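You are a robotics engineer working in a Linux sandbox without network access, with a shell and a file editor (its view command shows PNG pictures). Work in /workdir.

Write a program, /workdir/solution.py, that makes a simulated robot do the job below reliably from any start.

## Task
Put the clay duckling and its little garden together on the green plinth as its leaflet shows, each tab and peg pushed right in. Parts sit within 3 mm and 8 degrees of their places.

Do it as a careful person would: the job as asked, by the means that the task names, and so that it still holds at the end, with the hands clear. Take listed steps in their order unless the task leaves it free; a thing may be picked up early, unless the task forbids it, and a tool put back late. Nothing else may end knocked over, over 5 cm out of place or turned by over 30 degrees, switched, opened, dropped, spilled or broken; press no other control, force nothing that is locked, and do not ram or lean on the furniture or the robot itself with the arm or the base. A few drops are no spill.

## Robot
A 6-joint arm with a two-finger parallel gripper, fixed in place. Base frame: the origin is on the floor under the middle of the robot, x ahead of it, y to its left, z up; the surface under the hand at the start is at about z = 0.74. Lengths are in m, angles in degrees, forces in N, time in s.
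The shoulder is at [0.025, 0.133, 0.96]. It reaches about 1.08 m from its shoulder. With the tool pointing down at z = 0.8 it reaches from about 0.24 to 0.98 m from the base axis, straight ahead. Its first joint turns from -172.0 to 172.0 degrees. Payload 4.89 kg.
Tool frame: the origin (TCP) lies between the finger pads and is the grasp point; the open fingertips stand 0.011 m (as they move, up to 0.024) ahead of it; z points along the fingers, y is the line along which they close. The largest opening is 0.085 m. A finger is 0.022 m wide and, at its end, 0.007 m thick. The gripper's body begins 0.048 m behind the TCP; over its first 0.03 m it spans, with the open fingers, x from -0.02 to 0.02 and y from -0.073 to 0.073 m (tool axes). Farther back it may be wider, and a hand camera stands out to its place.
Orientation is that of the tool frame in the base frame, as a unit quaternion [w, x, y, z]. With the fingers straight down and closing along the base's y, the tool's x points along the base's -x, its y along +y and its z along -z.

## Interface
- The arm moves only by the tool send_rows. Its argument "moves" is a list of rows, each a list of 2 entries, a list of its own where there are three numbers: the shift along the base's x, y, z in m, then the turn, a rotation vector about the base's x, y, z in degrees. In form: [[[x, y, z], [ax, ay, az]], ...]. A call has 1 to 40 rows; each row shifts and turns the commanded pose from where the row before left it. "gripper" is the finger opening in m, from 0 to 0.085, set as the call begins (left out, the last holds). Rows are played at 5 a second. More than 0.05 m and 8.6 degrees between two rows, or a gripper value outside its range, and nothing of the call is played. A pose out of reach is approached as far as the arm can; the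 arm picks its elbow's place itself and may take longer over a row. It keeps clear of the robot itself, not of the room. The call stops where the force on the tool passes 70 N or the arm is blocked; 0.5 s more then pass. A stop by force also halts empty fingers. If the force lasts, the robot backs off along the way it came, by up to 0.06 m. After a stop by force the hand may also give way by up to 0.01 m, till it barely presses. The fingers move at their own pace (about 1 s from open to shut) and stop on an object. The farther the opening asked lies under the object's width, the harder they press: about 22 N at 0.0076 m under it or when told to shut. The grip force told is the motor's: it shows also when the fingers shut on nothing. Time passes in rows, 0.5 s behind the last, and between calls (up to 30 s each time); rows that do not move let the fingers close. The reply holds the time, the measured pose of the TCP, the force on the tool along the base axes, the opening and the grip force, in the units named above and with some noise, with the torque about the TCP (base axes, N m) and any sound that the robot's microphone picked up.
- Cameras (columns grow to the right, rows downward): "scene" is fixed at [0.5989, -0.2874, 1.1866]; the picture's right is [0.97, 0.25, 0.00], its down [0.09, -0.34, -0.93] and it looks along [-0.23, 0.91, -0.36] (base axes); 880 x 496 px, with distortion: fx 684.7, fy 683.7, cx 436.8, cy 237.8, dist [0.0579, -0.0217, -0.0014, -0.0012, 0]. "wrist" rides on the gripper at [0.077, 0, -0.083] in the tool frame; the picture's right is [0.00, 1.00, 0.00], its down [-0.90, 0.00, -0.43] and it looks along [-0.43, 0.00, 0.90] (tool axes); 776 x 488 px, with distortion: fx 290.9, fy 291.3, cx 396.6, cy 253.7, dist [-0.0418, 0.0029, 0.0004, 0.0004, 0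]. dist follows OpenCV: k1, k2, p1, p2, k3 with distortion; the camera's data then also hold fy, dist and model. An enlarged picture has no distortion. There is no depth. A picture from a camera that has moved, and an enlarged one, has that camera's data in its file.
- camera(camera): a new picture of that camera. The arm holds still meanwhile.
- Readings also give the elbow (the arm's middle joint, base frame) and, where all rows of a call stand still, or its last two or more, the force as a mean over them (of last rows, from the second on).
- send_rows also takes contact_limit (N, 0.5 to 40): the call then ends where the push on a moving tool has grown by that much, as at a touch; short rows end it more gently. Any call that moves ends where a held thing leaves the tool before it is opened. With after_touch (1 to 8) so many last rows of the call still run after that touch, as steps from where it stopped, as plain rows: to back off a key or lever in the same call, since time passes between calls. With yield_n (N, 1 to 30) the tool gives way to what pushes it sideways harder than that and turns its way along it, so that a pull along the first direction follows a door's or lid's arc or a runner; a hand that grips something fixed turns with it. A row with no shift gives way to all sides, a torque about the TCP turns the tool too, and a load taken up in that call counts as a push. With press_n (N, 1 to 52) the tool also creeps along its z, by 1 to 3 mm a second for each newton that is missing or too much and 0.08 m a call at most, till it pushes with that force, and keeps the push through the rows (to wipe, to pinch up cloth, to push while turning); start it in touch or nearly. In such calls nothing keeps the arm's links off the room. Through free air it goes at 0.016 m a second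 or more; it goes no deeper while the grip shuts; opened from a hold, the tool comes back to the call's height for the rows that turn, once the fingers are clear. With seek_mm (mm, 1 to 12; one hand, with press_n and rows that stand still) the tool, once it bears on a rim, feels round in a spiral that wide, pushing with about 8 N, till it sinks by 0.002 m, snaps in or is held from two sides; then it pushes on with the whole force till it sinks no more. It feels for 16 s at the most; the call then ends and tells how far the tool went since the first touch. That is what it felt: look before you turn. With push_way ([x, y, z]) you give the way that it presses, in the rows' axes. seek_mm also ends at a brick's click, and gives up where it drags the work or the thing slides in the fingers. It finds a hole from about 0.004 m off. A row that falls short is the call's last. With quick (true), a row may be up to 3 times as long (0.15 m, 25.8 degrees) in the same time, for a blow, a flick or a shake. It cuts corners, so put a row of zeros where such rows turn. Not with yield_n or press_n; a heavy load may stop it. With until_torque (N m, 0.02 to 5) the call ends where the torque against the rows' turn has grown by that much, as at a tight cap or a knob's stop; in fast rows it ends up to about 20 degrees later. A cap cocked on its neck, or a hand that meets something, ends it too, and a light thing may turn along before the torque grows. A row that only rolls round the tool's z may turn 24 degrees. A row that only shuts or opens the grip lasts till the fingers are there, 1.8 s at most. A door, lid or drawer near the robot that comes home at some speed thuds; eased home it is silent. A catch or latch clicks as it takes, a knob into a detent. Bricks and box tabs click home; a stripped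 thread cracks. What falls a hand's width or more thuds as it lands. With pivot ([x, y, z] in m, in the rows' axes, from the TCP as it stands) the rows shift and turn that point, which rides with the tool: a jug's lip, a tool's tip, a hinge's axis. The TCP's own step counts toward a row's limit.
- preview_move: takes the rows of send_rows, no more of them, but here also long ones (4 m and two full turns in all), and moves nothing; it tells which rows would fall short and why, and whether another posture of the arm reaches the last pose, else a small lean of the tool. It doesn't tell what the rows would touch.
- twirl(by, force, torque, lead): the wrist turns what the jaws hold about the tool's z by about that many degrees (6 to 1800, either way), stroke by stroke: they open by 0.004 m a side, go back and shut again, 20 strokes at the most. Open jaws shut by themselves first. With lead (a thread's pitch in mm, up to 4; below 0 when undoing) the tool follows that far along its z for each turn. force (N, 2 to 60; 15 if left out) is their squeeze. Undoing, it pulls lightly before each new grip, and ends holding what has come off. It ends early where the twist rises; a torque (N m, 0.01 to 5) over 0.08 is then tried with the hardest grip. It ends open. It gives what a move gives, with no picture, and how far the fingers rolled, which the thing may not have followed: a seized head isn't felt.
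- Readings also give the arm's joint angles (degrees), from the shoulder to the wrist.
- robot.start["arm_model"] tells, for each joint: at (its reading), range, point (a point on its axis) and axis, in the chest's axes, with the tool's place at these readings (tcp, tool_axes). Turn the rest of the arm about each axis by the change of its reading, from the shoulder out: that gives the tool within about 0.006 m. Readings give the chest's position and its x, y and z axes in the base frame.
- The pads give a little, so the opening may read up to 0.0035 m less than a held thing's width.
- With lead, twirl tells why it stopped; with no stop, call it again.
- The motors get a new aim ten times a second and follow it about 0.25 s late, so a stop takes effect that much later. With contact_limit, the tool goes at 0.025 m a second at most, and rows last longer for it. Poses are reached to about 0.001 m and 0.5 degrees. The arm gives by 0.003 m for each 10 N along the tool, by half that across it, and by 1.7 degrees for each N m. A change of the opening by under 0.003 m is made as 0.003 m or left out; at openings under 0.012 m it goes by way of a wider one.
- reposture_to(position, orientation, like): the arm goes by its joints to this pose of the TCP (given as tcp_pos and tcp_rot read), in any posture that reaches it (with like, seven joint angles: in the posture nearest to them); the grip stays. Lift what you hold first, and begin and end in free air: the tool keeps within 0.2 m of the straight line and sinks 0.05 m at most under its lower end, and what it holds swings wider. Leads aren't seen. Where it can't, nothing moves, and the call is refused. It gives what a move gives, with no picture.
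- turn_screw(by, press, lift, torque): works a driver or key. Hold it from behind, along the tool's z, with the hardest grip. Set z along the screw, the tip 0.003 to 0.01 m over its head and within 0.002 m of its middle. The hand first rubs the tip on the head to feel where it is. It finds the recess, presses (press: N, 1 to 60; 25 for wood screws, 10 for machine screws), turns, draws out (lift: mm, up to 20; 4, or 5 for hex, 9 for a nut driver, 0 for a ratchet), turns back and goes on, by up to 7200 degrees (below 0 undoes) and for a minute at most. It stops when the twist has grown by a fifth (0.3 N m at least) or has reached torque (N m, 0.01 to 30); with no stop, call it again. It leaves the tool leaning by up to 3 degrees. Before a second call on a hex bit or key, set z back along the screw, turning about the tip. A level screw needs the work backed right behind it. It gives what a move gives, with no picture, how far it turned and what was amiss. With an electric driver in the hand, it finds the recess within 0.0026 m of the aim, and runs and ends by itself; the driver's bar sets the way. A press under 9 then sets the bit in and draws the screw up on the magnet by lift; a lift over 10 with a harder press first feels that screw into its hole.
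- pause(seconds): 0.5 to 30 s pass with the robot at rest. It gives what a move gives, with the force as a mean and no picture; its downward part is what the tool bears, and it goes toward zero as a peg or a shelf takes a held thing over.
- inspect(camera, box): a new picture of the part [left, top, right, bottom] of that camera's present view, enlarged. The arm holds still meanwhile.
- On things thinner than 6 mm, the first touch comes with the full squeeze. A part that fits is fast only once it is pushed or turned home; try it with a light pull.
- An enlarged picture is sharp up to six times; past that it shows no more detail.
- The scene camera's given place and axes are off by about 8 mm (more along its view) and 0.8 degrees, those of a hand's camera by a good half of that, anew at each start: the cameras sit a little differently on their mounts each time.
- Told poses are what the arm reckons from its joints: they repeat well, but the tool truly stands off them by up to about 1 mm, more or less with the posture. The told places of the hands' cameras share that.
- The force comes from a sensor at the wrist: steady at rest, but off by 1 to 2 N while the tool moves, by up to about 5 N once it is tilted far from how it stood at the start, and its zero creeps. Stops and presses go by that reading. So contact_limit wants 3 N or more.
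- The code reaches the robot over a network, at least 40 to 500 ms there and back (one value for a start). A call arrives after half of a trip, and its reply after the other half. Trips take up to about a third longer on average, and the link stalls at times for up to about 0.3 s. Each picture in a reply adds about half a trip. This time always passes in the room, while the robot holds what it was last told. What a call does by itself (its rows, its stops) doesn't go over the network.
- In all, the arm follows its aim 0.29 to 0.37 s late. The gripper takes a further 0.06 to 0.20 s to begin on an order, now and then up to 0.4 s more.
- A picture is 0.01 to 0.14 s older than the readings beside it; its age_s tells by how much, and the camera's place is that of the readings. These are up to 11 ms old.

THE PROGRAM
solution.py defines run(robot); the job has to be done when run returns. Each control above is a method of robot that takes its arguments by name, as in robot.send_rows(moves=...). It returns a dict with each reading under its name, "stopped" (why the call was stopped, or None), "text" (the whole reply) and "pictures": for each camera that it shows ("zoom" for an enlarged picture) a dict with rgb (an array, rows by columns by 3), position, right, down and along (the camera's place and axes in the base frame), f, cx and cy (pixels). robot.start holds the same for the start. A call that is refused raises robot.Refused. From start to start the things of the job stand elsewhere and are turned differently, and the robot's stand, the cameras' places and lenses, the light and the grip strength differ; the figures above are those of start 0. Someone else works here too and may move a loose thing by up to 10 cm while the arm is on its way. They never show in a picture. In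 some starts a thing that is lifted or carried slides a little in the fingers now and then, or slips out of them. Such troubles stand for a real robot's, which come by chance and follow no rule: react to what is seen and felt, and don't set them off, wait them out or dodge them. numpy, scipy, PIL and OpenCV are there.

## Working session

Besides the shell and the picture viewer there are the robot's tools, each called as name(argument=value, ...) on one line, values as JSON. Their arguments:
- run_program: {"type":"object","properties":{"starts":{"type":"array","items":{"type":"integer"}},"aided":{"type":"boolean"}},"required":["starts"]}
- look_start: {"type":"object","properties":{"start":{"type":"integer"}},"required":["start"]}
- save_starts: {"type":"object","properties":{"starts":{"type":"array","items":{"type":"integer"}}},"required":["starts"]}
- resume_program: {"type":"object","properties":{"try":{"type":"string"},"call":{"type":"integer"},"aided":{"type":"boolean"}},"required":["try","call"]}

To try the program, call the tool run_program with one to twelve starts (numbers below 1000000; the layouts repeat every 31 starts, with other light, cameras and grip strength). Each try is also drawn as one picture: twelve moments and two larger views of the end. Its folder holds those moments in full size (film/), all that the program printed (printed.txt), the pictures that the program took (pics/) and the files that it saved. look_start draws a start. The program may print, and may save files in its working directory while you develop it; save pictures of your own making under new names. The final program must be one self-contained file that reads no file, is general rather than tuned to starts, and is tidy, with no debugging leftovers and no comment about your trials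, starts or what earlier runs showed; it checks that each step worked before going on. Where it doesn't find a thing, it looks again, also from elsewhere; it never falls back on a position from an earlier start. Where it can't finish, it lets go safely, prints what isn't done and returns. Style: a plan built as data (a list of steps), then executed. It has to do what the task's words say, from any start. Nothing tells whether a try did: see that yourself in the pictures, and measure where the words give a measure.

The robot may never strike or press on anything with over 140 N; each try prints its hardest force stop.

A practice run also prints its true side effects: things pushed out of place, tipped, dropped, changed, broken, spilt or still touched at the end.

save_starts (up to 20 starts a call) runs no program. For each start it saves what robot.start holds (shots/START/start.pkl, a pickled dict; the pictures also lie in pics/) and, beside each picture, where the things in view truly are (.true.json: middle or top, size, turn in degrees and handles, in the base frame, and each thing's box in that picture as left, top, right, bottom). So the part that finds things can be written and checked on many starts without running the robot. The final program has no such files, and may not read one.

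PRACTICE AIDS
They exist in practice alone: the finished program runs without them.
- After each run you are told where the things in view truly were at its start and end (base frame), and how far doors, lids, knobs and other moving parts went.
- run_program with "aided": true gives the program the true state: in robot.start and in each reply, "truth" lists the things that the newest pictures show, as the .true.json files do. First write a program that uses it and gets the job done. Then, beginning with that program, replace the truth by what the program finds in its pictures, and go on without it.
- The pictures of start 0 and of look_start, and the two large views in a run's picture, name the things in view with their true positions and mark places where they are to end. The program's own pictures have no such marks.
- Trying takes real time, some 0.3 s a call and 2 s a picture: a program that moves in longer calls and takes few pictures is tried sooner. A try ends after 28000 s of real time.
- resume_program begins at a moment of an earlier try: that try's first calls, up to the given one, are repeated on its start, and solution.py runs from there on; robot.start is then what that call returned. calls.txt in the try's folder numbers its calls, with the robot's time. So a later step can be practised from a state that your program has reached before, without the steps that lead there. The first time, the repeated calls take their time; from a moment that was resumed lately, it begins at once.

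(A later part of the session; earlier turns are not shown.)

View /tmp/ends.png

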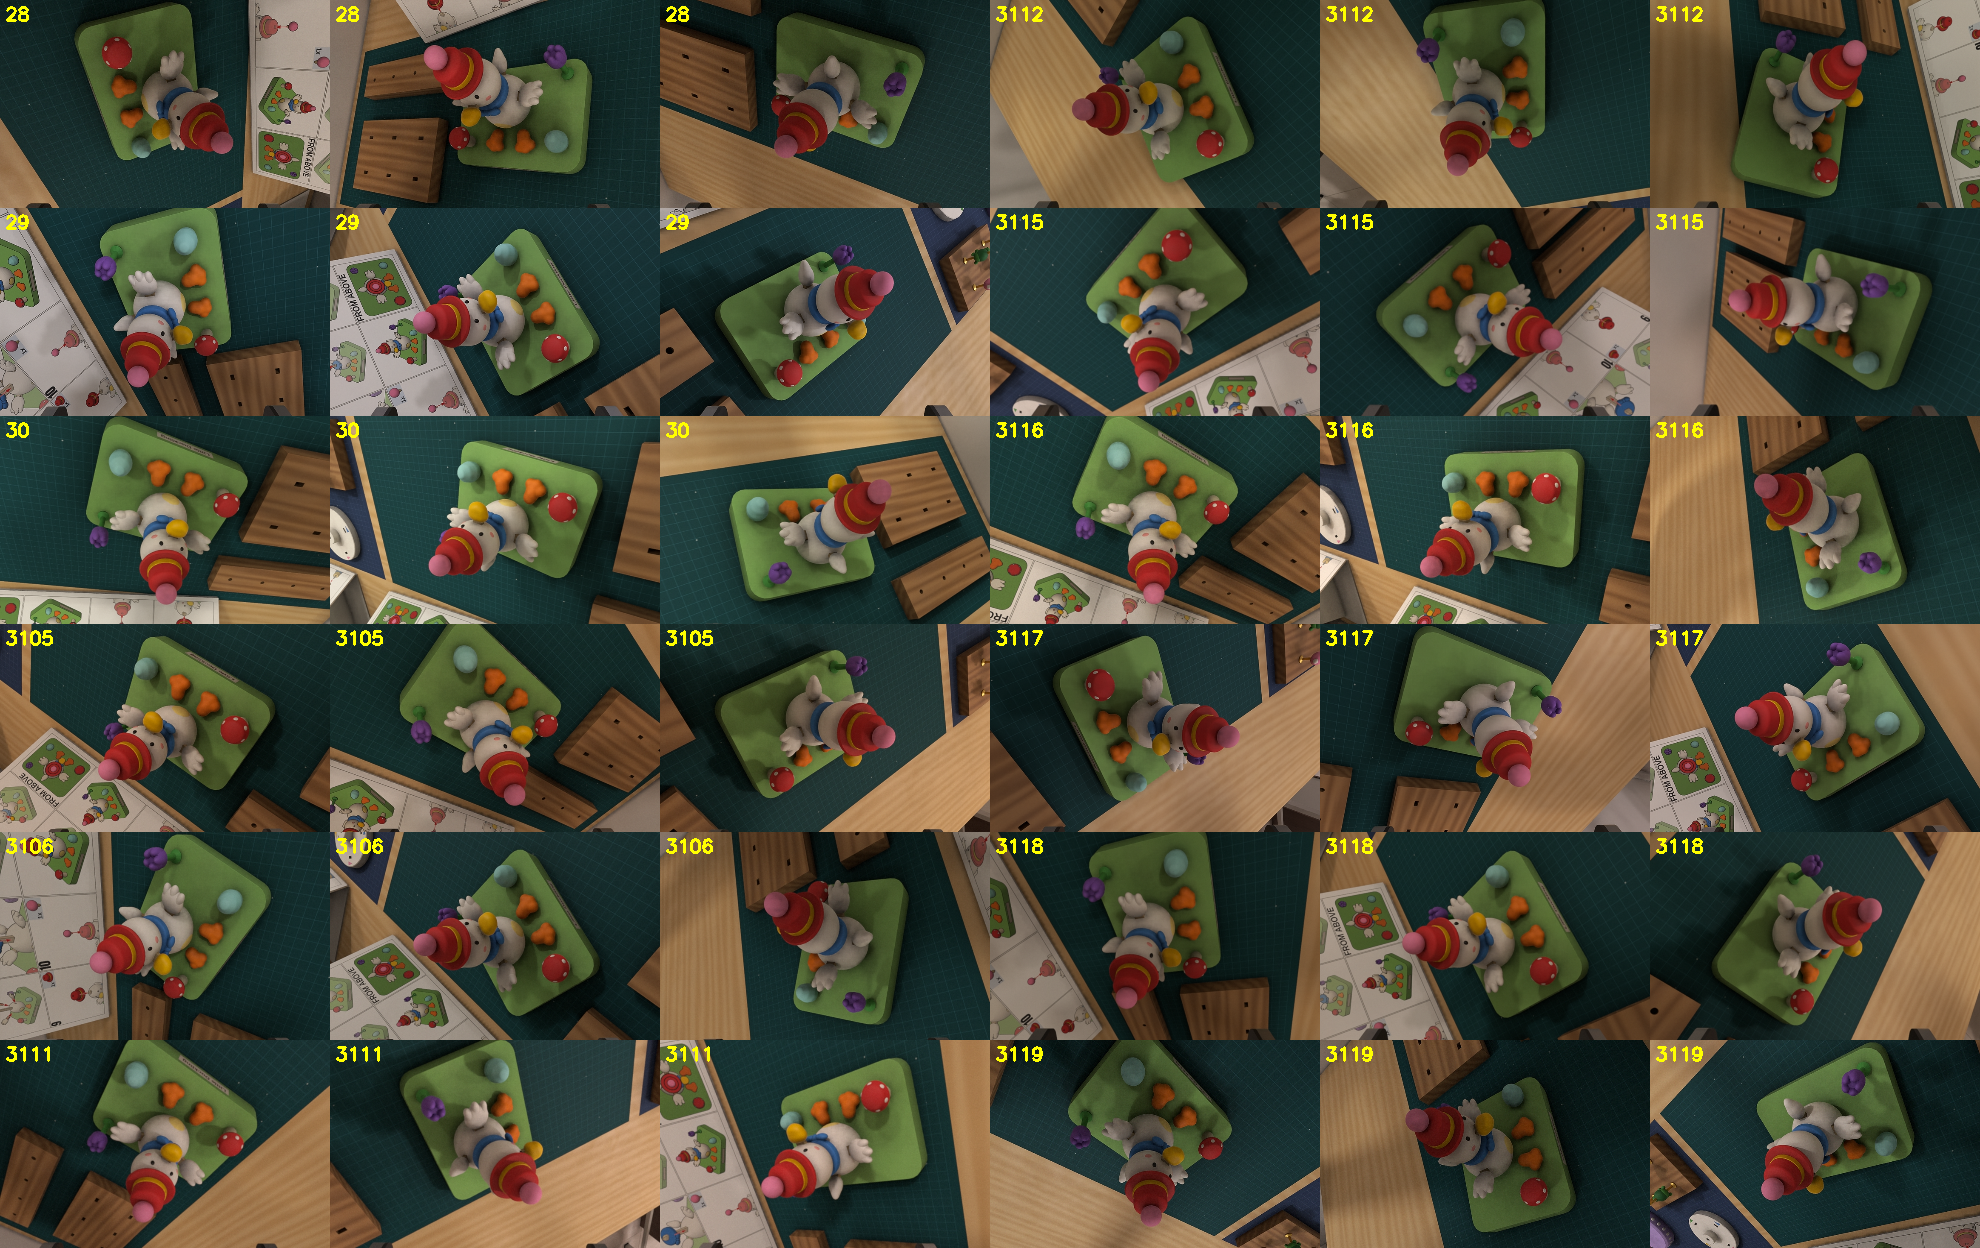

